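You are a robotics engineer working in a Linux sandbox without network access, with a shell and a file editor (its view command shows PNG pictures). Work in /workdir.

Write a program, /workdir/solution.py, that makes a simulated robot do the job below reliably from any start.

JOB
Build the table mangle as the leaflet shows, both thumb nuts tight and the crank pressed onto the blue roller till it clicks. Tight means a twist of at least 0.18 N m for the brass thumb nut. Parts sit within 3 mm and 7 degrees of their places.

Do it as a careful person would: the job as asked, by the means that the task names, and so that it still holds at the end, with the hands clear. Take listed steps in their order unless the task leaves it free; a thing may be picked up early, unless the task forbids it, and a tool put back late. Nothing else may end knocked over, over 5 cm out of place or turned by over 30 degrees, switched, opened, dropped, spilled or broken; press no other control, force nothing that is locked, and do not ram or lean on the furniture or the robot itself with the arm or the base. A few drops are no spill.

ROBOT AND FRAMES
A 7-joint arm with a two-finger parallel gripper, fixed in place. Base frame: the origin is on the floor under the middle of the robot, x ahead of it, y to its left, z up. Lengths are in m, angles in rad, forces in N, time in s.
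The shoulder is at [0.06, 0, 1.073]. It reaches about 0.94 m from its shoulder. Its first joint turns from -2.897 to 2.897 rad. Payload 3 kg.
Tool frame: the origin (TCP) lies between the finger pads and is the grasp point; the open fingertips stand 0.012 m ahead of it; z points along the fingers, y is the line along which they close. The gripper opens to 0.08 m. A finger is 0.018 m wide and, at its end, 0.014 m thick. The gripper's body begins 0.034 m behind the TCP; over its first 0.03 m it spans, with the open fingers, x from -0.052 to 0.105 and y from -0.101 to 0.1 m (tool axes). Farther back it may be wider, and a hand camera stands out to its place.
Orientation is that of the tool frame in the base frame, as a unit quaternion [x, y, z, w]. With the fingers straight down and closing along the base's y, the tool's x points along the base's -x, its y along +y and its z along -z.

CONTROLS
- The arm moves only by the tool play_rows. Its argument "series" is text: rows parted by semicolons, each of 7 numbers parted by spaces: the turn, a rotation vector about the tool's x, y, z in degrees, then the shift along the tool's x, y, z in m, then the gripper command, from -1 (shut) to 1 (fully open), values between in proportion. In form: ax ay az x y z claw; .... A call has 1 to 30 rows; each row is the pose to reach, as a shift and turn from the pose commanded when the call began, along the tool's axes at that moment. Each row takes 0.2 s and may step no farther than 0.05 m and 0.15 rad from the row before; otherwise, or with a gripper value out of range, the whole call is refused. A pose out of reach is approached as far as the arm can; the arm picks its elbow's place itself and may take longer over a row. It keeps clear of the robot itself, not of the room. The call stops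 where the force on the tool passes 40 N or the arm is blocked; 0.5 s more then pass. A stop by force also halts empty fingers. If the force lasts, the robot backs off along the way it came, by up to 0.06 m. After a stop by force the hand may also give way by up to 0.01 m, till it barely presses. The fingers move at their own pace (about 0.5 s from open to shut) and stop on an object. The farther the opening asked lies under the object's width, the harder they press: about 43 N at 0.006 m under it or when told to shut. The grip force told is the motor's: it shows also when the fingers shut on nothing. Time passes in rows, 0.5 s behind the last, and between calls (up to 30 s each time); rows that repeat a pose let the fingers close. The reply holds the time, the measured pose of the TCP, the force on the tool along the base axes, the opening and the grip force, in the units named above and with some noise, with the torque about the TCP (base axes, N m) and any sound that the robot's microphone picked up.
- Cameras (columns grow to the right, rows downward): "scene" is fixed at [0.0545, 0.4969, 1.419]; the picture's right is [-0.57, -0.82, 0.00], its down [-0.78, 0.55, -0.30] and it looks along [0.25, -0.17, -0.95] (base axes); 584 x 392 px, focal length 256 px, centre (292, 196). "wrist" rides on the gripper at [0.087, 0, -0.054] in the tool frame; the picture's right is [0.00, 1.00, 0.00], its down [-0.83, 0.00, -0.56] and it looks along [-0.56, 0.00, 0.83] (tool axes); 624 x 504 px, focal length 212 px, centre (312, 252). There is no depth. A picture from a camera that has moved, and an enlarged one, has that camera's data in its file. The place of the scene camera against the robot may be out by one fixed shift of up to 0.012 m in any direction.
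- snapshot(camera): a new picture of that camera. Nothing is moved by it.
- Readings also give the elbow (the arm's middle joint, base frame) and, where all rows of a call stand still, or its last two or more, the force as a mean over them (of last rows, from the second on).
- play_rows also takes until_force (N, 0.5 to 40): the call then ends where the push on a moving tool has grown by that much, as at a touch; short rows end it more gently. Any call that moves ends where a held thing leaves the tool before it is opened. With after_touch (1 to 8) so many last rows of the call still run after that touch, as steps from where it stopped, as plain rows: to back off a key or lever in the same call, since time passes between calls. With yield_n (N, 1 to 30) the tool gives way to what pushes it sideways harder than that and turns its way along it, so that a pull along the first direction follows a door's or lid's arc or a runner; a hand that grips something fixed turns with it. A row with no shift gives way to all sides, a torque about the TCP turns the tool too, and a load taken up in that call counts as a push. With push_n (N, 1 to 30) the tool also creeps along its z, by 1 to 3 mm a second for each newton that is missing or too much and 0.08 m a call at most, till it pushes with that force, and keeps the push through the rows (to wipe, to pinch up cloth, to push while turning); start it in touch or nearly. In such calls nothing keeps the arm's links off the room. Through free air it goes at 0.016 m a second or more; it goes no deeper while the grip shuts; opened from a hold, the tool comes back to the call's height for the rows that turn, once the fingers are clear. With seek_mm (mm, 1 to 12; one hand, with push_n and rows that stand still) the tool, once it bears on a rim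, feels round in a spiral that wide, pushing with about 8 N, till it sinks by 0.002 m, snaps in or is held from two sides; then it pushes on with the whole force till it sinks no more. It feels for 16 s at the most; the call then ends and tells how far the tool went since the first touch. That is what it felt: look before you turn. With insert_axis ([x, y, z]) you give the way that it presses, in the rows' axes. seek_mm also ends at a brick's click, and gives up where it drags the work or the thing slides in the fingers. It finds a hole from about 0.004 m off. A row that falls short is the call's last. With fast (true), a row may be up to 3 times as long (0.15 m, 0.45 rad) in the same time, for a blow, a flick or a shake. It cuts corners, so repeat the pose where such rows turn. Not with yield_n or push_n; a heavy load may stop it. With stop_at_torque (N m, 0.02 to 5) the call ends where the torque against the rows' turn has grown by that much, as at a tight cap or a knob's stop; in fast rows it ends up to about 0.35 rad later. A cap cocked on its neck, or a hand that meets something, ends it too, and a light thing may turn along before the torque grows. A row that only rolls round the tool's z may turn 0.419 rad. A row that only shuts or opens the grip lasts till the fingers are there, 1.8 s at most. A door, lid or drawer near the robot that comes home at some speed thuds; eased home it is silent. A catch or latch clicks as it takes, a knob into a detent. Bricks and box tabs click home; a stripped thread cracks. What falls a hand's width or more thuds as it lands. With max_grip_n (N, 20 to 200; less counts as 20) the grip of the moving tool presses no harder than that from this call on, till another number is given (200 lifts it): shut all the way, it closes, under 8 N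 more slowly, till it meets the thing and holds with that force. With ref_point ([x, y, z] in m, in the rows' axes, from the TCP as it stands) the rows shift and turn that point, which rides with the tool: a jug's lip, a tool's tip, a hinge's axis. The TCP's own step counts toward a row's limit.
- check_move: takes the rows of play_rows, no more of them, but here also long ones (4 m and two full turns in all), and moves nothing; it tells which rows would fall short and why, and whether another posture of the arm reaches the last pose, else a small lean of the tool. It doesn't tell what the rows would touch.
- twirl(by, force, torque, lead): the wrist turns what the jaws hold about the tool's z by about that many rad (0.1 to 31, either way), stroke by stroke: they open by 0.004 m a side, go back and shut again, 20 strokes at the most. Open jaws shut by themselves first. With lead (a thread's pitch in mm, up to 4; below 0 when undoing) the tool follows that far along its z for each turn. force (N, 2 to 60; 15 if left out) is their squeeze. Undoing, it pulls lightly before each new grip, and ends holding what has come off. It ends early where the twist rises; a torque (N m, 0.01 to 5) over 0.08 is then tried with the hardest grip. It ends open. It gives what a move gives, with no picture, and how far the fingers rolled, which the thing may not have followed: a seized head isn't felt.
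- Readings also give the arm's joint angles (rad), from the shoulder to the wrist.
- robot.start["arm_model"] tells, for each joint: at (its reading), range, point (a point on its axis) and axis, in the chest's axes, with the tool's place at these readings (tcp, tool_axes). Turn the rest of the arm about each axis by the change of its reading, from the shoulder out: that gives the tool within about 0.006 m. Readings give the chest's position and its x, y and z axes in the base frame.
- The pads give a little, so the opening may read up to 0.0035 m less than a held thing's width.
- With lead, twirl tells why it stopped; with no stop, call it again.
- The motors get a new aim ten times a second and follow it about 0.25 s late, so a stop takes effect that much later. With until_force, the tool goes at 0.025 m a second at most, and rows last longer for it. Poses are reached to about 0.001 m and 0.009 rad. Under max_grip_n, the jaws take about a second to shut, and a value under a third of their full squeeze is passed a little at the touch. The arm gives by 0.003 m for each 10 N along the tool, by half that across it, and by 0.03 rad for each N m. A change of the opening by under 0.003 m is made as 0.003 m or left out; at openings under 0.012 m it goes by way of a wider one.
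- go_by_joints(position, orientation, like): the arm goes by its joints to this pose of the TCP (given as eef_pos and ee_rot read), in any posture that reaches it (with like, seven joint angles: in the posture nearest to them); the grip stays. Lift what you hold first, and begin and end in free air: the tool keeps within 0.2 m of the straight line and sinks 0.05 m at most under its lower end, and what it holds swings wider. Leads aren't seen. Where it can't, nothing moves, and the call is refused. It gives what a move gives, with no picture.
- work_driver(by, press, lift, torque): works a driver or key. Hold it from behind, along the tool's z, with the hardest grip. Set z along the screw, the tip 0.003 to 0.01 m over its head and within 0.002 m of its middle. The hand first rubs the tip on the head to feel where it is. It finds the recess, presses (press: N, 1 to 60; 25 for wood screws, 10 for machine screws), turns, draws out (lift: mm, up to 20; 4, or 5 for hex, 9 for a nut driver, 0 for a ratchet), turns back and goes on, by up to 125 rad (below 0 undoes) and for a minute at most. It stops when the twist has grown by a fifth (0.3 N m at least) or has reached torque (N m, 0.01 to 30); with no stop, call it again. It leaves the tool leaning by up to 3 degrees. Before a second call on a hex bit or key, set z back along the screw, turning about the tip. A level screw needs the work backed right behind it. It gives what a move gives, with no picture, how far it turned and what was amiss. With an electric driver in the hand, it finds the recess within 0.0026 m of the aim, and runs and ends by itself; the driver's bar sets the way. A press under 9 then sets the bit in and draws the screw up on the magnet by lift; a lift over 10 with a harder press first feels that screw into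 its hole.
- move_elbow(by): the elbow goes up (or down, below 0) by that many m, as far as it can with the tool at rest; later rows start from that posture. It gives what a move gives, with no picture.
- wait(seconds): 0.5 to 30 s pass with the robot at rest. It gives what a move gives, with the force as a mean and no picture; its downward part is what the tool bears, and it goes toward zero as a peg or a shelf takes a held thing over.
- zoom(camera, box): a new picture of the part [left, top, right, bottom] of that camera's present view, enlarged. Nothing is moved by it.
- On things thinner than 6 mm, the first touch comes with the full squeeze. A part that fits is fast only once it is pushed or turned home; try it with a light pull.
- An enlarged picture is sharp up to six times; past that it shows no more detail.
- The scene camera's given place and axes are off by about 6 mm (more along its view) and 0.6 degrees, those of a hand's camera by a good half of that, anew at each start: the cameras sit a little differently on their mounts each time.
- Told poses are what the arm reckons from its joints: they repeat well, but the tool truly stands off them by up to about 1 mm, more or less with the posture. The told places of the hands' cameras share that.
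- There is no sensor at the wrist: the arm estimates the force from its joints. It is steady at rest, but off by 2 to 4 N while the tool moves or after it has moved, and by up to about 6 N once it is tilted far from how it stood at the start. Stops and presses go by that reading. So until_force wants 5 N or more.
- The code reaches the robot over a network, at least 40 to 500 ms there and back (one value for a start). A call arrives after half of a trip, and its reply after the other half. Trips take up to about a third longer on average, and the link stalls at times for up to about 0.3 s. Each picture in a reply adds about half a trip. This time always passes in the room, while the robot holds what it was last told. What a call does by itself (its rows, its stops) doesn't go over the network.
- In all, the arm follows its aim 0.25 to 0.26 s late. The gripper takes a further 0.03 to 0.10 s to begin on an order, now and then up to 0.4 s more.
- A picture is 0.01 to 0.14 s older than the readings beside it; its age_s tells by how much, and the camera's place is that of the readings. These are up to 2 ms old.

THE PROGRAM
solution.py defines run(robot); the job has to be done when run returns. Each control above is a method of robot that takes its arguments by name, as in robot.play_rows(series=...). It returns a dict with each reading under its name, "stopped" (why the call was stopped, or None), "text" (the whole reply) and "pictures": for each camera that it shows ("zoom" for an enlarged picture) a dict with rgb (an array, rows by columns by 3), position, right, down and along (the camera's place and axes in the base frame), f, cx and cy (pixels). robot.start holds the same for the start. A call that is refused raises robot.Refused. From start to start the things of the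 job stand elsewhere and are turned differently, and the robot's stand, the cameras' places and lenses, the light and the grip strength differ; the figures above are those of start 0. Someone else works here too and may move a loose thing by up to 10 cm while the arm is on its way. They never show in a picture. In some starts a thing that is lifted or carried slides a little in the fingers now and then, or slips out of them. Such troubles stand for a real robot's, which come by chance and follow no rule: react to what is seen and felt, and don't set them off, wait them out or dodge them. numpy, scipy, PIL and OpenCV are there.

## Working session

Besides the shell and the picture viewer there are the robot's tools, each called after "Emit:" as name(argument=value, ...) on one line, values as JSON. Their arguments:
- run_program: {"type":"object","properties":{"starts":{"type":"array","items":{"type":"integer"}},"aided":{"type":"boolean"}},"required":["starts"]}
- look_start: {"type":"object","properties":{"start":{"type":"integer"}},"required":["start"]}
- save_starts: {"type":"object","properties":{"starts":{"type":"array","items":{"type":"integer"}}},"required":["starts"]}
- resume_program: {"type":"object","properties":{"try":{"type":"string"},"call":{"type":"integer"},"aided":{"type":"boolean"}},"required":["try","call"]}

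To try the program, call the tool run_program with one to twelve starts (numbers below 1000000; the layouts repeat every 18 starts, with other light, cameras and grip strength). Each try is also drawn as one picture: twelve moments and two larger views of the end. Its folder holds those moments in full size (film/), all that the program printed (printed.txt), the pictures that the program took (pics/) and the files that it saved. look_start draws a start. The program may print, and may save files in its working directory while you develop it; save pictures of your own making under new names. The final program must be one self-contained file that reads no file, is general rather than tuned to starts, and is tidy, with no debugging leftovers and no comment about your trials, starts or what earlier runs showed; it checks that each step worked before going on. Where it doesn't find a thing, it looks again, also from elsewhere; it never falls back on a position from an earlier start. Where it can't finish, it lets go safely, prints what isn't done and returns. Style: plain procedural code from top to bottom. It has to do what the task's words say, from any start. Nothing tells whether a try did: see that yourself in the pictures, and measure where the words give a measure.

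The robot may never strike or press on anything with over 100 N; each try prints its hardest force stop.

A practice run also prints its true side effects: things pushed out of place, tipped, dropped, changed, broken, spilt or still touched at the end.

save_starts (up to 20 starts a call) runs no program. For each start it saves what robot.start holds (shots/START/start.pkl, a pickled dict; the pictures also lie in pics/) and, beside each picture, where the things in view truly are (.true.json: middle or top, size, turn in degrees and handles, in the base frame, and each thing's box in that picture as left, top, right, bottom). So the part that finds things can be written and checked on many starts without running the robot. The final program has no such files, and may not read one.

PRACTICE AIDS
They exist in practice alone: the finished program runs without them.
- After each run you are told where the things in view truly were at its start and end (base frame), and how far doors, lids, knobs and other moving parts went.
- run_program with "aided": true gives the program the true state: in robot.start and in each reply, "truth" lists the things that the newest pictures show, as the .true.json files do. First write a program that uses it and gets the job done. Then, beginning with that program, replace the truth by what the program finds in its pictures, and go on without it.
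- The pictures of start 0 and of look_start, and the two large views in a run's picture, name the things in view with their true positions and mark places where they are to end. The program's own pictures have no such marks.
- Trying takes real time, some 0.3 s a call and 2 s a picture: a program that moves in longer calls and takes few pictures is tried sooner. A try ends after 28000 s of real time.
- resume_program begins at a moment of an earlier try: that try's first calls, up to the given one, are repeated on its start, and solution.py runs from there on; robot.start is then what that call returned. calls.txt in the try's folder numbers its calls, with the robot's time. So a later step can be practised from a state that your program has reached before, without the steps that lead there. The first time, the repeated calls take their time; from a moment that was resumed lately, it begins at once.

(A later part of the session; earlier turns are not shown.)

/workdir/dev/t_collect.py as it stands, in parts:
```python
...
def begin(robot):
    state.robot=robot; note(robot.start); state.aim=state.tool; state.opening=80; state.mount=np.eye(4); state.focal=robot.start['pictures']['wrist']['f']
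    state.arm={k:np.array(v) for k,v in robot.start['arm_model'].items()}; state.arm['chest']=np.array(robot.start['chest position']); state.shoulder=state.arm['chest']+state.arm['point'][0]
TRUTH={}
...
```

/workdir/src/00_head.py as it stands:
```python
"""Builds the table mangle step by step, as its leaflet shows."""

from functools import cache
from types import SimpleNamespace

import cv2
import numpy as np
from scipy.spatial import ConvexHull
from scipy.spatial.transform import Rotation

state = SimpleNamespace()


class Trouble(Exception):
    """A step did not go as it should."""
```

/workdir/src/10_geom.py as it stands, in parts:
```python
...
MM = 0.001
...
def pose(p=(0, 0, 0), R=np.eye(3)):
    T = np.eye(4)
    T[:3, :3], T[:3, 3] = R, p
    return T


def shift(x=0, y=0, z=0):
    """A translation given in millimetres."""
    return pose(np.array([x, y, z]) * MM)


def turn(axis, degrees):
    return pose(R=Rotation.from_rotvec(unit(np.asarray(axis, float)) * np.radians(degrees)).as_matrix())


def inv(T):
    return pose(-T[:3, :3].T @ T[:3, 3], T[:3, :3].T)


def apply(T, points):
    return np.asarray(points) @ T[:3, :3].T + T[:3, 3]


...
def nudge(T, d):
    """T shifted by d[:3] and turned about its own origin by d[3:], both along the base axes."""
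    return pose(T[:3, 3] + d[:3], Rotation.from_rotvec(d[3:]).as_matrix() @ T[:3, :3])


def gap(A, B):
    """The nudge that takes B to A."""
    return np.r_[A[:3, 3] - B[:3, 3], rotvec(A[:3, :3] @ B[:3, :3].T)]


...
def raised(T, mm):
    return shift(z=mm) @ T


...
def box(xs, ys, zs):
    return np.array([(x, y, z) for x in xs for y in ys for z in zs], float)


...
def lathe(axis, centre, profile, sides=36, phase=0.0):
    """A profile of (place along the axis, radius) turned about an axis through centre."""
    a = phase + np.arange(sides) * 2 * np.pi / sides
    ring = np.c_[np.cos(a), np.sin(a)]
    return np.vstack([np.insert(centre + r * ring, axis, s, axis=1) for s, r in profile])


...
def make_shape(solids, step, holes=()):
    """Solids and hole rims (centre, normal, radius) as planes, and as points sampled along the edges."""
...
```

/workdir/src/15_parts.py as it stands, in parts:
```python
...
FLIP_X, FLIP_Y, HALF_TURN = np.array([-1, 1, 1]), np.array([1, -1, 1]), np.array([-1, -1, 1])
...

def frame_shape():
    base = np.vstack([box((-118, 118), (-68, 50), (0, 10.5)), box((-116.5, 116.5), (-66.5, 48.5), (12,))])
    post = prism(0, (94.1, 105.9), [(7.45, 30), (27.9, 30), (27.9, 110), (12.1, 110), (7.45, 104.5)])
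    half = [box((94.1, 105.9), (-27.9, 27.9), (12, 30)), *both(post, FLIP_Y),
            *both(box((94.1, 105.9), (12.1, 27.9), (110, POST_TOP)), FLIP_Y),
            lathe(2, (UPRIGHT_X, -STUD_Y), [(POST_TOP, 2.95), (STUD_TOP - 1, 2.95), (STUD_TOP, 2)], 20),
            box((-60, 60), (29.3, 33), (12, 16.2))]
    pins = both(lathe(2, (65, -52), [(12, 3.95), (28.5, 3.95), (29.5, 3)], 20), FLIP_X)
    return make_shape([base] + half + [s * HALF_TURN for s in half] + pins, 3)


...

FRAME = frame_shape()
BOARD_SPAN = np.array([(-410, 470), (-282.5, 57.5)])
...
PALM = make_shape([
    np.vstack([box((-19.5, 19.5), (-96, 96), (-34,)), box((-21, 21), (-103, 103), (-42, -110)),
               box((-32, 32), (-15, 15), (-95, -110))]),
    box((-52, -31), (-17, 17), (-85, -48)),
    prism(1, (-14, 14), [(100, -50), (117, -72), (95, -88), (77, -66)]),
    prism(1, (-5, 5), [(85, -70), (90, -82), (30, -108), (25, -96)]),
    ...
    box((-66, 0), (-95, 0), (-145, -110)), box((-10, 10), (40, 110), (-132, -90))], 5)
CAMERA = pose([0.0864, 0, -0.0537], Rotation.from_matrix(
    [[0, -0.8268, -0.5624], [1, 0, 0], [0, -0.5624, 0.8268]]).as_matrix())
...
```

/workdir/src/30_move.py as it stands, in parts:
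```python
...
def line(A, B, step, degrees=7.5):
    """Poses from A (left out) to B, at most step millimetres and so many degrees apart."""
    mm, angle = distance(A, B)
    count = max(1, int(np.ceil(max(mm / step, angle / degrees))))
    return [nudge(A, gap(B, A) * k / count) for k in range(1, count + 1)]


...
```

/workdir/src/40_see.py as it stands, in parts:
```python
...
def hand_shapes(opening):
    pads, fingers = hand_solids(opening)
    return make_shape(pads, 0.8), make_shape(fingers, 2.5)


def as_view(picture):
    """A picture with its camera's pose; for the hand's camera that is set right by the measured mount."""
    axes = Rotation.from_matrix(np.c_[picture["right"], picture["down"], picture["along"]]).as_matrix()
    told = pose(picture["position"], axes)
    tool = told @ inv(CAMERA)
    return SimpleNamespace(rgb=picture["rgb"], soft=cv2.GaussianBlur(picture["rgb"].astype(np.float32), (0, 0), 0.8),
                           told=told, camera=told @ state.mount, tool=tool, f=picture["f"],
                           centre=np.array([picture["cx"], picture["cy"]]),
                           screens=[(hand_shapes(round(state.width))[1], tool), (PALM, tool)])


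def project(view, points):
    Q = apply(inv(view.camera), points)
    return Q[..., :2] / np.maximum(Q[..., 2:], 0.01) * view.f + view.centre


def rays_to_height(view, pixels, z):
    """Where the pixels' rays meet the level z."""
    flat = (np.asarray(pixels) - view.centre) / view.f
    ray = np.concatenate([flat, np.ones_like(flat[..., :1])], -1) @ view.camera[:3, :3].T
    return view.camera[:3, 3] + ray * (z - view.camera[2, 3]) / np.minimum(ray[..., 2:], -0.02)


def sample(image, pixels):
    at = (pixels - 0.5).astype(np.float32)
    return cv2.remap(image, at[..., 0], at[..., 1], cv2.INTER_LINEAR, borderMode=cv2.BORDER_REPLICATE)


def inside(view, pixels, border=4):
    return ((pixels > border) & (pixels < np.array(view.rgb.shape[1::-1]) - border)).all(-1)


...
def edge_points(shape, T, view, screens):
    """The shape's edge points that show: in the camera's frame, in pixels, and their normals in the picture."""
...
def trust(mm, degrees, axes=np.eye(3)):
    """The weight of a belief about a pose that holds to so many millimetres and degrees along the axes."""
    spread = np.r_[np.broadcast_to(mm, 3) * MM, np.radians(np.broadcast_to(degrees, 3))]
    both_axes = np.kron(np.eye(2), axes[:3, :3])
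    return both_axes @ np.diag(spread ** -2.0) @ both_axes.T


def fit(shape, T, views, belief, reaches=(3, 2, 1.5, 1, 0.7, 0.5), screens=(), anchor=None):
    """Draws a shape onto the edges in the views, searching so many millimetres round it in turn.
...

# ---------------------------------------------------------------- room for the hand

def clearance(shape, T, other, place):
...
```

View /workdir/dev/t.png

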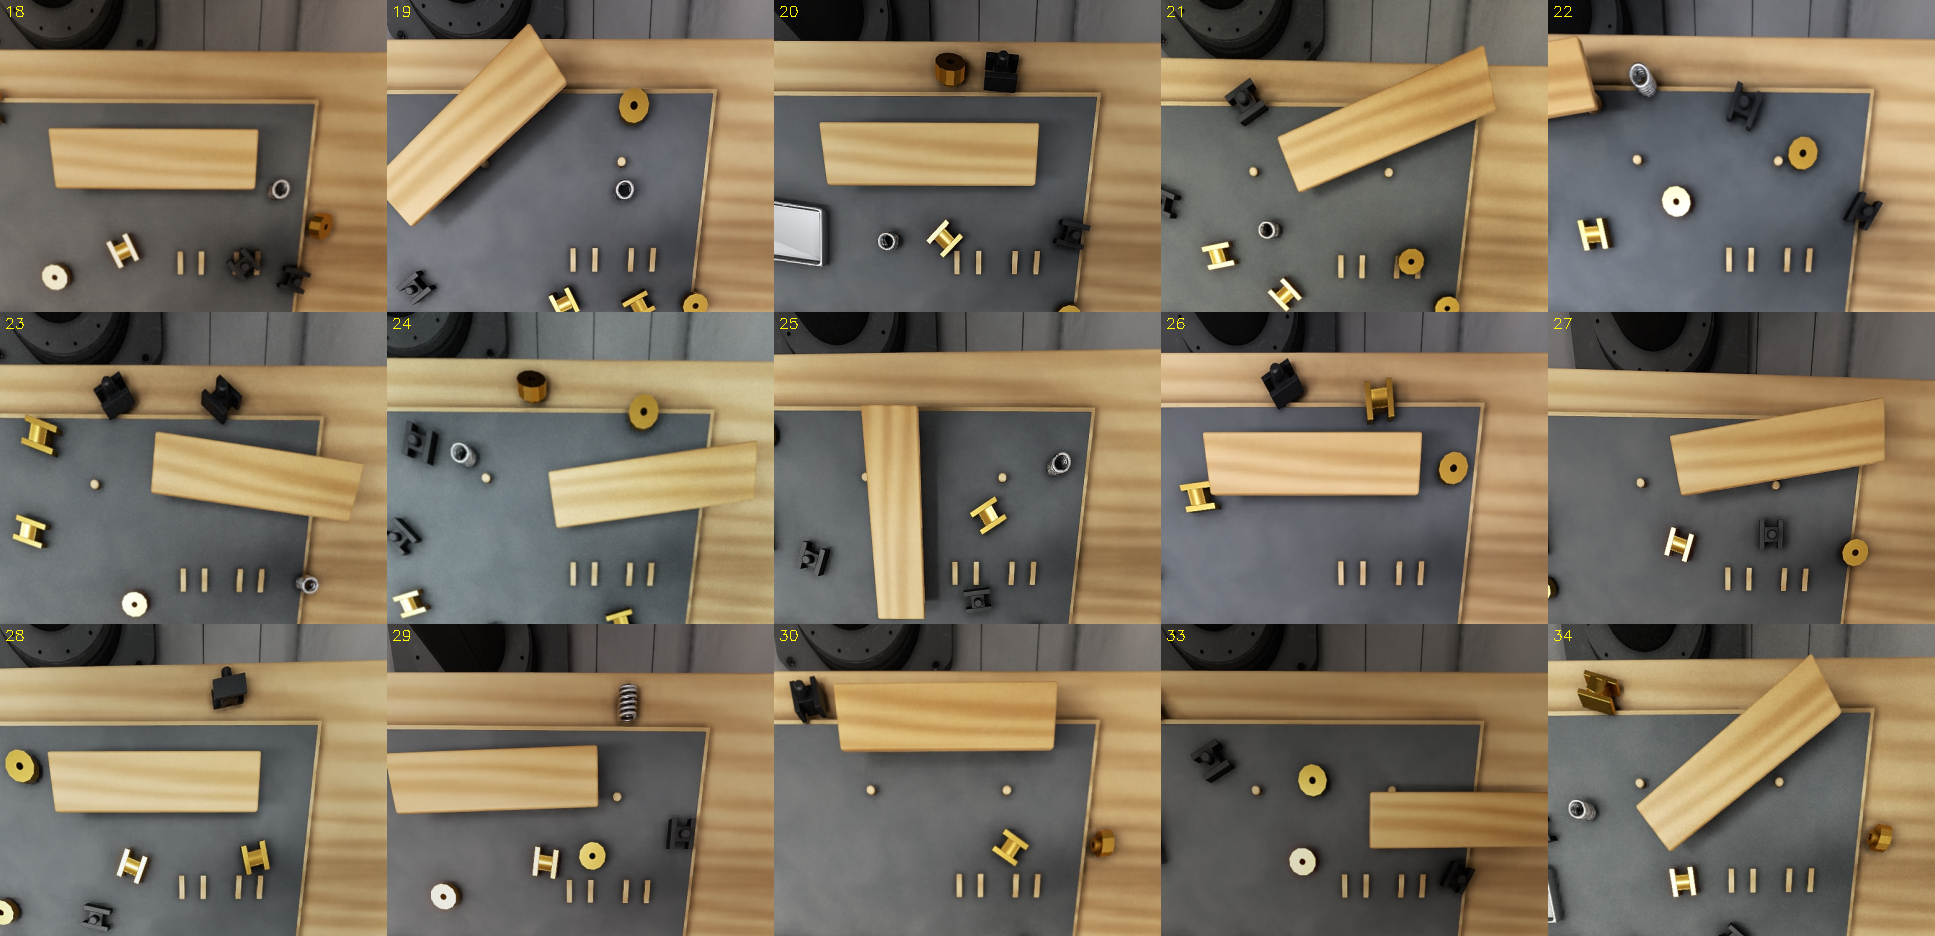

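```bash
cd /workdir
sed -i 's/^from scipy.spatial import ConvexHull/from scipy.optimize import least_squares\nfrom scipy.spatial import ConvexHull/' src/00_head.py
cat > src/45_frame.py <<'E'

# ---------------------------------------------------------------- finding the frame and measuring the camera's mount

def silhouette(view, shape, T, shrink=1):
    mask = np.zeros(np.array(view.rgb.shape[:2]) // shrink, np.uint8)
    for solid in shape["solids"]:
        pixels = np.clip(project(view, apply(T, solid)) / shrink - 0.5, -4000, 4000)
        cv2.fillConvexPoly(mask, cv2.convexHull(np.int32(pixels * 8)), 1, shift=3)
    return mask


def is_red(rgb):
    r, g, b = np.moveaxis(rgb.astype(float) + 8, -1, 0)
    return (r > 1.55 * g) & (np.abs(g - b) < 0.3 * (r - g))


def spot_frame(view):
    """The frame's rough pose from the red patch that matches its outline best, and their overlap."""
    count, labels, stats, middles = cv2.connectedComponentsWithStats(is_red(view.soft).astype(np.uint8))
    best = 0, None
    for k in 1 + np.argsort(-stats[1:, 4])[:4]:
        if stats[k, 4] < 500:
            break
        patch = labels == k

        def placed(z, yaw):
            T = pose(rays_to_height(view, middles[k], z)) @ turn(Z, yaw)
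            for _ in range(2):
                moments = cv2.moments(silhouette(view, FRAME, T, 2))
                middle = 2 * np.array([moments["m10"], moments["m01"]]) / (moments["m00"] + 1e-6) + 0.5
                T = pose(rays_to_height(view, middles[k], z) - rays_to_height(view, middle, z)) @ T
            mask = silhouette(view, FRAME, T) > 0
            return (mask & patch).sum() / (mask | patch).sum(), z, yaw, T

        found = [placed(view.camera[2, 3] - 0.45, yaw) for yaw in range(0, 360, 12)]
        for dz, dyaw in (0.06, 6), (0.03, 6), (0.015, 3), (0.008, 1.5):
            found = sorted(found, key=lambda f: -f[0])
            _, z, yaw, _ = found[0]
            found += [placed(z + i * dz, yaw + j * dyaw) for i in (-1, 0, 1) for j in (-1, 0, 1) if i or j]
        best = max(best, max(found, key=lambda f: f[0])[::3], key=lambda f: f[0])
    return best


def best_fit(shape, guesses, views, belief, reaches):
    return max((fit(shape, T, views, belief, reaches) for T in guesses), key=lambda result: result[1])


def adjust_mount(frame_fits, pad_fits):
    """Sets the camera's mount and the frame's pose so that all the fits, each a (view, pose, weight), agree."""
    terms = []
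    for fits, doubt in (frame_fits, trust(0.5, 0.08)), (pad_fits, trust(0.1, 0.5)):
        for view, T, H in fits:
            weight = np.linalg.inv(np.linalg.inv(H + trust(50, 20)) + np.linalg.inv(doubt))
            terms.append((view, inv(view.camera) @ T, np.linalg.cholesky(weight).T, fits is pad_fits))

    def misses(d):
        mount, frame = nudge(np.eye(4), d[:6]), nudge(state.frame, d[6:])
        rows = [root @ gap(view.told @ mount @ seen, view.tool if pads else frame) for view, seen, root, pads in terms]
        return np.concatenate(rows + [np.sqrt(trust(4, 0.5)) @ d[:6]])

    d = least_squares(misses, np.zeros(12), x_scale=MM).x
    state.mount, state.frame = nudge(np.eye(4), d[:6]), nudge(state.frame, d[6:])
    return misses(d)


def calibrate(frame_views, pad_views):
    """Measures the mount from views of the frame and of the finger pads; gives the worst share of edges found."""
    frame_fits, pad_fits, shares = [], [], []
    for wide in True, False, False:
        shares.clear()
        for fits, views in (frame_fits, frame_views), (pad_fits, pad_views):
            fits.clear()
            for view in views:
                view.camera = view.told @ state.mount
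                if views is frame_views:
                    shape, middle, offsets = FRAME, state.frame, box((-4, 4), (-4, 4), (0,))
                    belief, reaches = trust(10, 2), (8, 6, 4, 3, 2, 1.5, 1)[0 if wide else 4:]
                else:
                    shape, middle, offsets = view.pads, view.tool, box((0,), (-2, 0, 2), range(-6, 7, 2))
                    belief, reaches = trust(3, 0.5), (2, 1.5, 1, 0.7, 0.5, 0.3)[0 if wide else 3:]
                guesses = [middle] + [middle @ shift(*offset) for offset in offsets if wide]
                T, share, H = best_fit(shape, guesses, [view], belief, reaches)
                fits.append((view, T, H))
                shares.append(share)
            state.misses = adjust_mount(frame_fits, pad_fits)
    return shares
E
cat > dev/off.py <<'E'
import sys,json,glob,os,time,pickle
for f in sorted(glob.glob('/workdir/src/[0-8]*.py')): exec(compile(open(f).read(),f,'exec'))
np.set_printoptions(precision=2,suppress=True,linewidth=190)
_s=pickle.load(open('/workdir/shots/0/start.pkl','rb'))
state.arm={k:np.array(v) for k,v in _s['arm_model'].items()}; state.arm['chest']=np.array(_s['chest position']); state.shoulder=state.arm['chest']+state.arm['point'][0]
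state.mount=np.eye(4); state.focal=212
def load(n,width=None):
    d=json.load(open(n+'.json')); d['rgb']=cv2.imread(n+'.png')[:,:,::-1].copy()
    state.width=width if width is not None else d.get('width',80); v=as_view(d); v.meta=d; v.name='/'.join(n.split('/')[-2:]); return v
def true_frame(d):
    f=[t for t in json.load(open(d+'/truth.json')) if 'frame' in t['name']][0]
    return pose([*f['centre'][:2],.729])@turn(Z,f['yaw'])@shift(0,9,0)
def use(d):
    state.mount,state.frame=np.load(f'/workdir/dev/cal/{os.path.basename(d)}.npy')
def overlay(v,items,screens=()):
    im=v.rgb[:,:,::-1].copy()
    for shape,T in items:
        Q,px,n=edge_points(shape,T,v,[*v.screens,*screens])
        for p in px: cv2.circle(im,tuple(int(round(x*8)) for x in p-.5),7,(0,255,0),-1,cv2.LINE_AA,3)
    cv2.putText(im,getattr(v,'name',''),(4,16),0,.55,(0,255,255),1); return im
def sheet(ims,cols,sc=1,out='/workdir/dev/t.png'):
    ims=[cv2.resize(i,None,fx=sc,fy=sc,interpolation=cv2.INTER_AREA) for i in ims]
    h=max(i.shape[0] for i in ims); w=max(i.shape[1] for i in ims)
    ims=[np.pad(i,((0,h-i.shape[0]),(0,w-i.shape[1]),(0,0))) for i in ims]
    while len(ims)%cols: ims.append(ims[0]*0)
    cv2.imwrite(out,np.vstack([np.hstack(ims[i:i+cols]) for i in range(0,len(ims),cols)]))
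def g6(A,B): d=gap(A,B); return np.r_[d[:3]/MM,np.degrees(d[3:])]
E
python - <<'E'
s=open('/workdir/src/40_see.py').read()
s=s.replace("""    return SimpleNamespace(rgb=picture["rgb"], soft=cv2.GaussianBlur(picture["rgb"].astype(np.float32), (0, 0), 0.8),
                           told=told, camera=told @ state.mount, tool=tool, f=picture["f"],
                           centre=np.array([picture["cx"], picture["cy"]]),
                           screens=[(hand_shapes(round(state.width))[1], tool), (PALM, tool)])""",
"""    pads, fingers = hand_shapes(round(state.width, 1))
    return SimpleNamespace(rgb=picture["rgb"], soft=cv2.GaussianBlur(picture["rgb"].astype(np.float32), (0, 0), 0.8),
                           told=told, camera=told @ state.mount, tool=tool, f=picture["f"], pads=pads,
                           centre=np.array([picture["cx"], picture["cy"]]), screens=[(fingers, tool), (BODY, tool)])""")
open('/workdir/src/40_see.py','w').write(s)
s=open('/workdir/src/15_parts.py').read()
s=s.replace("CAMERA = pose(","BODY = make_shape([PALM[\"solids\"][0] / MM], 20)\nCAMERA = pose(")
open('/workdir/src/15_parts.py','w').write(s)
s=open('/workdir/src/45_frame.py').read()
s=s.replace("""                    shape, middle, offsets = view.pads""","""                    view.screens = []
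                    shape, middle, offsets = view.pads""")
open('/workdir/src/45_frame.py','w').write(s)
E
mkdir -p dev/cal; cat > dev/o_cal.py <<'E'
exec(open('/workdir/dev/off.py').read())
ims=[]
for d in sorted(glob.glob('data/*')):
    state.mount=np.eye(4); F=true_frame(d); t=time.time()
    iou,T=spot_frame(load(d+'/over')); print(d,'spot %.2f'%iou,g6(T,F),'%.1fs'%(time.time()-t))
    fv=[load(d+f'/cal{i}') for i in range(3)]; pv=[load(d+f'/fing{i}') for i in (70,30)]
    T,sh,H=best_fit(FRAME,[T,T@shift(0,-18,0)@turn(Z,180)],fv[:1],trust(20,[1,1,5]),(15,12,8,6,4,3,2,1.5))
    state.frame=T; sh2=calibrate(fv,pv)
    print('   %.2f'%sh,np.array(sh2),'M',g6(state.mount,np.eye(4)),'F',g6(state.frame,F),'chi %.1f'%(state.misses**2).sum(),'%.1fs'%(time.time()-t))
    np.save(f'dev/cal/{d[5:]}.npy',[state.mount,state.frame])
    pv[1].camera=pv[1].told@state.mount; ims.append(overlay(pv[1],[(pv[1].pads,pv[1].tool)])[80:340])
sheet(ims,3,1)
E
python dev/o_cal.py
```

```text
data/18 spot 0.87 [  2.92  -4.26 -36.1    0.     0.   180.  ] 0.2s
   0.26 [0.47 0.42 0.76 0.3  0.29] M [-18.89   2.96  -4.51   0.18   2.83   1.85] F [ 0.79  0.5  -2.69 -1.44  3.05 -0.07] chi 93.6 1.7s
data/19 spot 0.88 [-3.44 -0.29  2.1   0.    0.    1.5 ] 0.2s
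   0.86 [0.86 0.83 0.89 0.75 0.78] M [-2.46  1.79  5.51  0.04 -0.05  0.17] F [-0.62  0.56  0.04  0.19  0.11  0.03] chi 11.9 1.6s
data/20 spot 0.50 [-26.84  59.29  39.1    0.     0.   180.  ] 0.1s
   0.37 [0.38 0.39 0.38 0.74 0.78] M [-0.7  -1.71  4.71  0.12  0.17  0.09] F [-1.03 57.86  0.84  2.15  1.1   0.07] chi 18.6 1.5s
data/21 spot 0.85 [  7.92   4.77 -21.3    0.     0.     2.  ] 0.2s
   0.83 [0.84 0.83 0.82 0.75 0.78] M [ 0.56 -1.97 -4.9   0.04  0.01  0.08] F [-0.55 -1.35 -0.17 -0.12  0.09 -0.3 ] chi 2.7 1.5s
data/22 spot 0.52 [ -69.33  -12.94   98.9    -0.     -0.   -177.  ] 0.1s
   0.21 [0.26 0.25 0.11 0.64 0.66] M [ 3.08  2.5   6.19  0.08 -1.63 -0.72] F [-52.7   -9.59  60.82  -1.71   2.13 178.98] chi 70.6 1.5s
data/23 spot 0.86 [  8.9    3.69 -13.3    0.     0.    -0.  ] 0.2s
   0.83 [0.81 0.85 0.85 0.73 0.79] M [ 1.06 -1.72 -1.72  0.3  -0.12 -0.16] F [ 1.08 -0.61 -0.15  0.09 -0.21 -0.42] chi 10.3 1.6s
data/24 spot 0.86 [-11.06  -3.04 -28.7    0.     0.   180.  ] 0.2s
   0.64 [0.83 0.8  0.84 0.72 0.8 ] M [-5.33  2.74 -4.23 -0.07  0.12  0.09] F [-0.33  0.27 -0.18  0.05  0.02 -0.05] chi 12.8 1.5s
data/25 spot 0.54 [-60.33  37.01  99.1    0.     0.   178.  ] 0.1s
   0.29 [0.28 0.16 0.2  0.63 0.66] M [ 1.25 -0.15 -3.86 -0.94 -0.31 -0.  ] F [-46.91  37.24 114.59  -1.39  -0.25  -1.17] chi 37.1 1.4s
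data/26 spot 0.89 [ 4.53 -2.61 -6.3   0.    0.   -0.  ] 0.2s
   0.83 [0.86 0.82 0.84 0.73 0.76] M [ 1.72  2.82  4.73  0.23 -0.07 -0.02] F [ 0.66 -0.26  0.38  0.15 -0.18 -0.03] chi 8.5 1.5s
data/27 spot 0.85 [ 8.18 -1.44 -5.9   0.    0.    0.5 ] 0.2s
   0.86 [0.87 0.83 0.83 0.75 0.78] M [ 1.17  1.6  -3.73  0.19  0.17 -0.05] F [ 0.28  0.86  0.38  0.18 -0.1  -0.54] chi 13.7 1.6s
data/28 spot 0.91 [ -0.49   0.12 -29.7    0.     0.   179.5 ] 0.2s
   0.33 [0.36 0.52 0.53 0.74 0.77] M [ 0.37  0.9  -2.03  0.08 -0.11  0.01] F [   1.07    0.29  -21.63    0.41    0.53 -179.88] chi 13.5 1.6s
data/29 spot 0.47 [   3.78   65.53   83.9    -0.     -0.   -177.  ] 0.1s
   0.17 [0.2  0.17 0.12 0.73 0.79] M [ 2.29 -0.55 -4.29  0.61 -0.77 -0.49] F [   3.26   54.34   74.79    0.15   -6.13 -173.99] chi 28.1 1.5s
data/30 spot 0.86 [ -1.22   4.25 -20.9    0.     0.     1.5 ] 0.2s
   0.81 [0.8  0.85 0.83 0.74 0.78] M [-2.27  1.42 -3.92 -0.09 -0.3  -0.06] F [ 0.38 -1.01 -0.85  0.07  0.02 -0.2 ] chi 12.6 1.6s
data/33 spot 0.90 [ -6.    -5.47 -20.6    0.     0.   180.  ] 0.2s
   0.47 [0.84 0.85 0.8  0.74 0.79] M [-0.02  2.31 -2.39  0.25 -0.06 -0.2 ] F [-1.06  0.56 -0.5  -0.03 -0.06  0.02] chi 10.8 1.6s
data/34 spot 0.88 [ -4.08  -2.39 -13.8    0.     0.    -0.  ] 0.2s
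   0.83 [0.84 0.83 0.84 0.74 0.8 ] M [-1.2   4.04  3.7  -0.28  0.09  0.4 ] F [-0.48  0.52 -0.16  0.13  0.13  0.07] chi 10.5 1.5s
```

```bash
cd /workdir && cat > dev/o1.py <<'E'
exec(open('/workdir/dev/off.py').read())
ims=[]
for n in ['20/over','22/over','25/over','29/over','18/cal0','22/cal0','29/cal0','24/cal0']:
    v=load('data/'+n); im=v.rgb[:,:,::-1].copy(); im[is_red(v.soft)]=(0,255,0); ims.append(im)
sheet(ims,4,.7)
E
python dev/o1.py
```

```text
(no output)
```

View /workdir/dev/t.png

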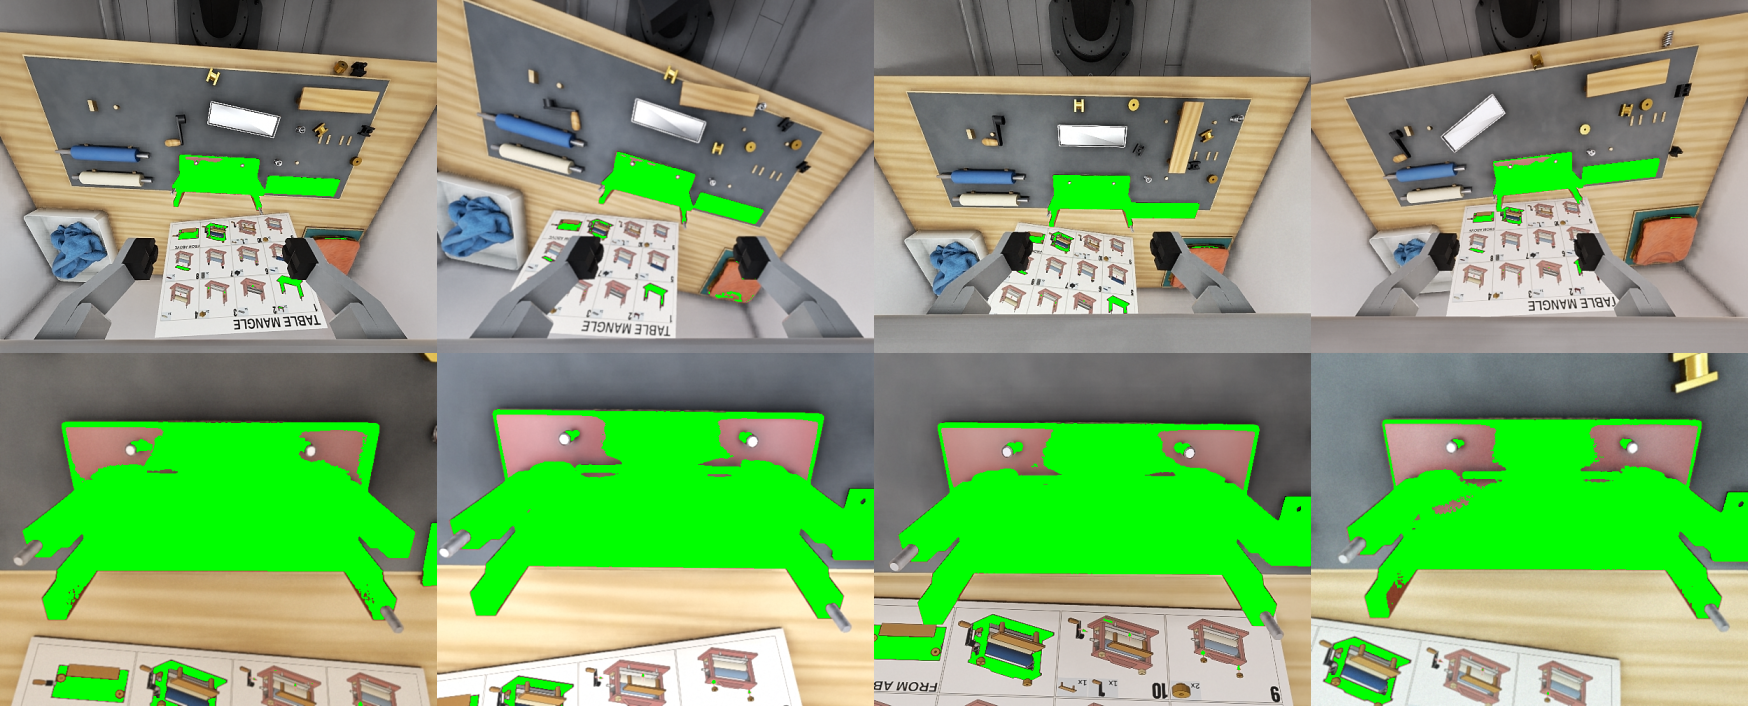

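```bash
cd /workdir && cat > dev/o2.py <<'E'
exec(open('/workdir/dev/off.py').read())
# median orthophoto at height z
def ortho(v,z,xs,ys,c):
    gx,gy=np.meshgrid(np.arange(*xs,c)+c/2,np.arange(ys[1],ys[0],-c)-c/2)
    px=project(v,apply(state.frame,np.stack([gx,gy,gx*0+z],-1)*MM)); im=sample(v.rgb,px).astype(np.float32); im[~inside(v,px)]=np.nan; return im
out=[]
for xs,z,names in (((-440,-130),8,['survey00','survey01']),((160,480),8,['survey20','survey21'])):
    L=[]
    for s in (19,21,23,24,26,27,30,33,34):
        use(str(s))
        for n in names: L.append(ortho(load(f'data/{s}/{n}'),z,xs,(-300,70),.35))
    im=np.nan_to_num(np.nanmedian(L,0)).astype(np.uint8)[:,:,::-1].copy()
    for x in range(xs[0],xs[1],20): cv2.line(im,(int((x-xs[0])/.35),0),(int((x-xs[0])/.35),2000),(0,255,0),1) if x%40==0 else 0; cv2.putText(im,str(x),(int((x-xs[0])/.35),12),0,.4,(0,255,255))
    for y in range(-280,70,40): cv2.line(im,(0,int((70-y)/.35)),(2000,int((70-y)/.35)),(0,255,0),1); cv2.putText(im,str(y),(0,int((70-y)/.35)),0,.4,(0,255,255))
    out.append(im)
sheet(out,2)
E
python dev/o2.py 2>/dev/null
```

```text
(no output)
```

View /workdir/dev/t.png

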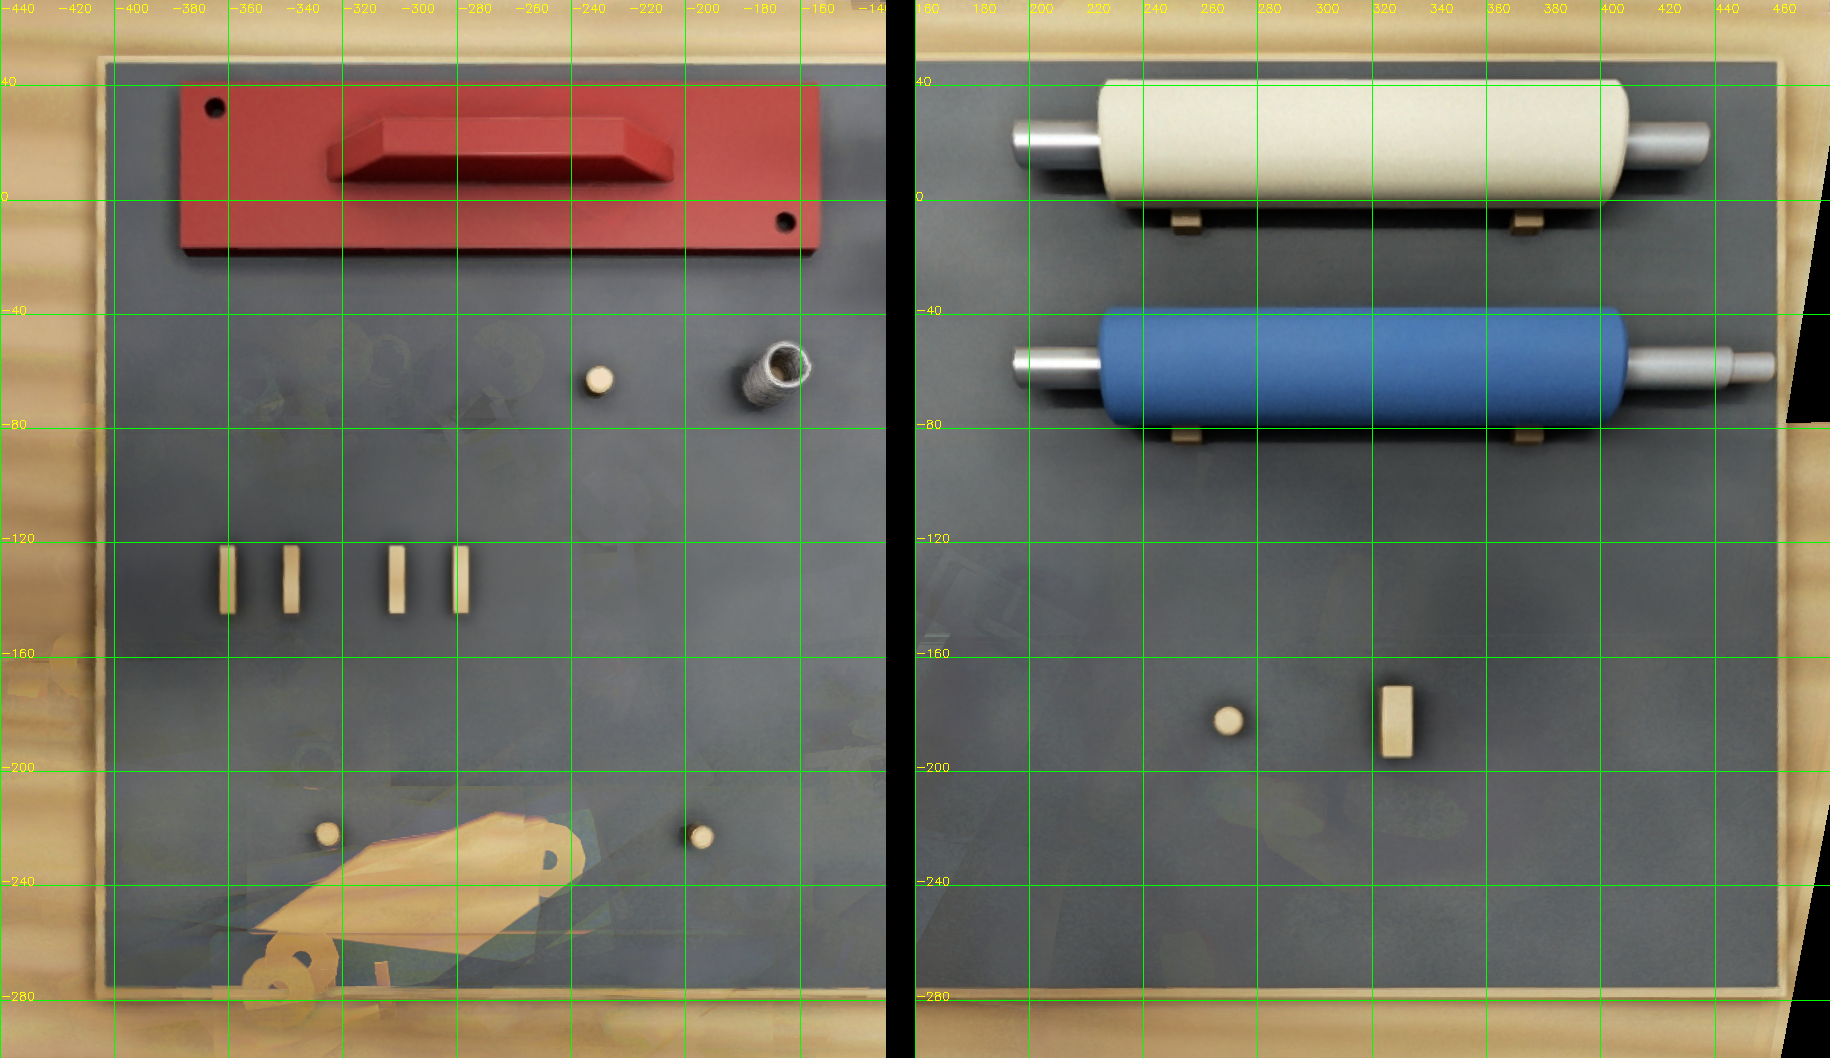

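```bash
cd /workdir && python - <<'E'
s=open('src/15_parts.py').read()
s=s.replace('''def frame_shape():''','''def frame_solids():''').replace('''    return make_shape([base] + half + [s * HALF_TURN for s in half] + pins, 3)
''','''    return [base] + half + [s * HALF_TURN for s in half] + pins


def holder_solids():
    """The pegs and chocks on the work board."""
    pegs = [lathe(2, at, [(0, r), (16, r)], 8, np.pi / 8) for *at, r in (
        (-230, -62.5, 4.8), (-170, -62.5, 4.8), (-325, -222.5, 4.3), (-195, -222.5, 4.3), (270, -182.5, 5.4))]
    chocks = [box((x - 2.6, x + 2.6), (-144.5, -120.5), (0, 4)) for x in (-361.3, -338.7, -301.3, -278.7)]
    cradles = [box((x - 5, x + 5), (y - 22, y + 22), (0, 8)) for x in (255, 375) for y in (-62, 13)]
    return pegs + chocks + cradles + [box((324, 334), (-195, -170), (0, 16))]
''').replace("FRAME = frame_shape()","FRAME = make_shape(frame_solids(), 3)\nROUGH_FRAME = make_shape(frame_solids(), 14)\nHOLDERS = make_shape(holder_solids(), 3)")
open('src/15_parts.py','w').write(s)

s=open('src/45_frame.py').read()
a=s.index("def silhouette"); b=s.index("def best_fit"); c=s.index("def adjust_mount")
s=s[:a]+'''def frame_guesses(view):
    """Poses that the frame may have, going by the largest red patches in a view from well above it."""
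    r, g, b = np.moveaxis(view.soft + 8, -1, 0)
    red = (r > 1.55 * g) & (np.abs(g - b) < 0.3 * (r - g))
    red = cv2.erode(red.astype(np.uint8), np.ones((13, 13), np.uint8))
    rows, columns = np.nonzero(red)
    cells, counts = np.unique(np.c_[columns, rows] // 36, axis=0, return_counts=True)
    seeds = (cells[np.argsort(-counts)[:8]] + 0.5) * 36
    return [pose(rays_to_height(view, seed, view.camera[2, 3] - depth)) @ turn(Z, yaw)
            for seed in seeds for depth in (0.41, 0.45, 0.49) for yaw in range(0, 360, 8)]


'''+s[c:]
open('src/45_frame.py','w').write(s)

s=open('src/40_see.py').read()
a=s.index("\n# ---------------------------------------------------------------- room for the hand")
room=s[a:]; s=s[:a]
s+='''def best_fit(shape, guesses, views, belief, reaches, screens=()):
    return max((fit(shape, T, views, belief, reaches, screens) for T in guesses), key=lambda result: result[1])


def silhouette(view, shape, T):
    mask = np.zeros(view.rgb.shape[:2], np.uint8)
    for solid in shape["solids"]:
        pixels = np.clip(project(view, apply(T, solid)) - 0.5, -4000, 4000)
        cv2.fillConvexPoly(mask, cv2.convexHull(np.int32(pixels * 8)), 1, shift=3)
    return mask


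def edge_maps(view, shrink):
    """For eight directions of an edge's normal, how surely one lies at each pixel of the shrunk picture."""
    small = cv2.resize(view.rgb.astype(np.float32), None, fx=1 / shrink, fy=1 / shrink, interpolation=cv2.INTER_AREA)
    small = cv2.GaussianBlur(small, (0, 0), 0.8)
    down, right = np.gradient(small, axis=(0, 1))
    a = np.arange(8)[:, None, None, None] * np.pi / 8
    slope = np.linalg.norm(np.cos(a) * right + np.sin(a) * down, axis=3)
    return np.clip((slope / (small.mean(2) + 25) - 0.02) / 0.08, 0, 1) * (slope / (slope.max(0) + 1e-6)) ** 6


def search(shape, guesses, view, cell, window, keep):
    """Slides each guess over the picture, in steps of cell and by up to window millimetres; gives the best few."""
    middle = shape["corners"].mean(0)
    per_mm = view.f * MM / np.median([apply(inv(view.camera) @ T, middle)[2] for T in guesses[::7]])
    shrink = max(1, cell * per_mm)
    reach = int(window * per_mm / shrink) + 1
    maps = np.pad(edge_maps(view, shrink), ((0, 0), (reach + 1,) * 2, (reach + 1,) * 2)).astype(np.float32)
    slides = np.mgrid[-reach:reach + 1, -reach:reach + 1].reshape(2, -1).T
    found = []
    for T in guesses:
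        _, pixels, normal = edge_points(shape, T, view, ())
        if len(pixels) < 20:
            continue
        some = np.linspace(0, len(pixels) - 1, min(len(pixels), 90)).astype(int)
        direction = np.round(np.arctan2(normal[some, 1], normal[some, 0]) * 8 / np.pi).astype(int) % 8
        column, row = (pixels[some] / shrink).astype(int).T + reach + 1
        at = np.ravel_multi_index((direction, row, column), maps.shape)
        scores = maps.ravel()[at[:, None] + slides @ [1, maps.shape[2]]].mean(0)
        centre = apply(T, middle)
        moved = rays_to_height(view, project(view, centre) + slides[scores.argmax()] * shrink, centre[2])
        found.append((scores.max(), pose(moved - centre) @ T))
    return [T for _, T in sorted(found, key=lambda item: -item[0])[:keep]]
'''
open('src/40_see.py','w').write(s); open('src/55_room.py','w').write(room)
E
cat > dev/o_cal.py <<'E'
exec(open('/workdir/dev/off.py').read())
for d in sorted(glob.glob('data/*')):
    state.mount=np.eye(4); F=true_frame(d); t=time.time(); v=load(d+'/over')
    G=search(ROUGH_FRAME,frame_guesses(v),v,4,50,6)
    T,sh,H=best_fit(FRAME,G,[v],trust(30,[.3,.3,8]),(14,12,10,8,6,6)); print(d,'spot %.2f'%sh,g6(T,F),'%.1fs'%(time.time()-t))
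    fv=[load(d+f'/cal{i}') for i in range(3)]; pv=[load(d+f'/fing{i}') for i in (70,30)]
    G=search(ROUGH_FRAME,[raised(T,z)@shift(0,-9,0)@turn(Z,a+b)@shift(0,9,0) for z in range(-36,37,9) for a in (0,180) for b in range(-6,7,2)],fv[0],2,30,4)
    T,sh,H=best_fit(FRAME,G,fv[:1],trust(20,[1,1,5]),(6,4,3,2,1.5))
    state.frame=T; sh2=calibrate(fv,pv)
    print('   %.2f'%sh,np.array(sh2),'M',g6(state.mount,np.eye(4)),'F',g6(state.frame,F),'chi %.1f'%(state.misses**2).sum(),'%.1fs'%(time.time()-t))
    np.save(f'dev/cal/{d[5:]}.npy',[state.mount,state.frame])
E
export OMP_NUM_THREADS=1; python dev/o_cal.py
```

```text
data/18 spot 0.78 [  4.73  -0.4  -10.33  -0.22  -0.12   0.61] 1.2s
   0.82 [0.81 0.83 0.84 0.72 0.77] M [ 2.44  2.66 -6.    0.01  0.15 -0.  ] F [ 0.72  0.89  0.57  0.23 -0.24 -0.03] chi 13.4 2.6s
data/19 spot 0.94 [-6.55 -0.16  3.37  0.17  0.27  0.69] 1.1s
   0.87 [0.86 0.83 0.89 0.76 0.78] M [-2.46  1.78  5.51  0.04 -0.05  0.18] F [-0.63  0.56  0.04  0.19  0.11  0.03] chi 12.1 2.6s
data/20 spot 0.91 [-1.81  1.27  2.66  0.05 -0.01  0.2 ] 1.2s
   0.89 [0.86 0.82 0.84 0.73 0.78] M [-0.58 -2.12  4.92 -0.15  0.05 -0.  ] F [ 0.09  0.78  0.13  0.08 -0.1   0.02] chi 9.7 2.6s
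data/21 spot 0.84 [ 3.6   3.17 -9.82  0.23 -0.42 -1.3 ] 1.1s
   0.84 [0.84 0.82 0.82 0.75 0.78] M [ 0.56 -1.97 -4.9   0.04  0.02  0.09] F [-0.58 -1.35 -0.17 -0.12  0.1  -0.29] chi 2.6 2.6s
data/22 spot 0.90 [ 0.14 -4.84  3.42  0.05 -0.13 -0.34] 1.2s
   0.84 [0.83 0.83 0.79 0.74 0.79] M [ 0.54  2.41  6.85 -0.03  0.1  -0.25] F [ 0.44  0.12 -0.16 -0.02 -0.14 -0.2 ] chi 10.5 2.8s
data/23 spot 0.80 [1.9  0.46 1.51 0.28 0.14 0.76] 1.2s
   0.82 [0.81 0.84 0.85 0.74 0.79] M [ 1.07 -1.72 -1.72  0.3  -0.12 -0.17] F [ 1.09 -0.62 -0.15  0.09 -0.21 -0.41] chi 10.4 2.7s
data/24 spot 0.86 [-4.58  1.48 -8.38 -0.21  0.16 -0.14] 1.2s
   0.83 [0.82 0.8  0.84 0.72 0.8 ] M [-5.33  2.74 -4.23 -0.07  0.12  0.09] F [-0.34  0.27 -0.17  0.05  0.02 -0.05] chi 12.8 2.6s
data/25 spot 0.95 [-0.45 -1.58 -5.67 -0.12  0.04  0.22] 1.2s
   0.87 [0.86 0.84 0.86 0.74 0.78] M [-0.17  2.17 -2.88  0.07  0.26  0.1 ] F [-0.11  0.51  0.04  0.   -0.13  0.14] chi 13.1 2.8s
data/26 spot 0.91 [-0.55 -3.64  2.69  0.    0.01  0.18] 1.3s
   0.84 [0.85 0.85 0.83 0.74 0.76] M [ 1.8   2.85  4.72  0.25 -0.16 -0.11] F [ 0.68 -0.61  0.36  0.06 -0.15 -0.05] chi 9.6 2.9s
data/27 spot 0.94 [ 2.7  -1.15 -3.94 -0.03 -0.02 -0.57] 1.2s
   0.88 [0.87 0.84 0.82 0.75 0.78] M [ 1.17  1.6  -3.73  0.19  0.18 -0.04] F [ 0.28  0.88  0.38  0.19 -0.11 -0.54] chi 13.9 2.8s
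data/28 spot 0.73 [-4.49 -8.46 10.53  0.14  0.09 -0.4 ] 1.2s
   0.82 [0.86 0.85 0.84 0.74 0.77] M [ 0.35  0.81 -2.    0.03 -0.1   0.02] F [ 1.09  0.09 -0.06  0.08 -0.16  0.14] chi 10.2 2.8s
data/29 spot 0.92 [ 0.89 -1.29 -5.99  0.2   0.07 -0.27] 1.2s
   0.86 [0.87 0.85 0.84 0.74 0.79] M [ 1.42 -1.92 -3.69 -0.21 -0.07 -0.02] F [ 0.39  0.19  0.14 -0.08 -0.   -0.25] chi 12.6 2.8s
data/30 spot 0.86 [ -3.04   1.99 -10.     0.03   0.18  -0.63] 1.2s
   0.81 [0.83 0.81 0.83 0.74 0.78] M [-2.38  1.43 -3.92 -0.08 -0.22  0.01] F [-0.03 -0.97 -0.77  0.05  0.14 -0.18] chi 6.9 2.8s
data/33 spot 0.88 [-1.2   0.16 -3.32  0.14  0.06  0.73] 1.2s
   0.83 [0.84 0.83 0.84 0.74 0.79] M [-0.18  2.28 -2.38  0.23  0.08 -0.06] F [-1.13  1.21 -0.52  0.15 -0.11  0.03] chi 15.0 2.7s
data/34 spot 0.91 [-7.19 -3.54 -0.74 -0.19  0.15  0.17] 1.2s
   0.84 [0.83 0.83 0.84 0.74 0.8 ] M [-1.19  4.04  3.7  -0.28  0.08  0.39] F [-0.48  0.49 -0.17  0.12  0.14  0.08] chi 10.1 2.8s
```

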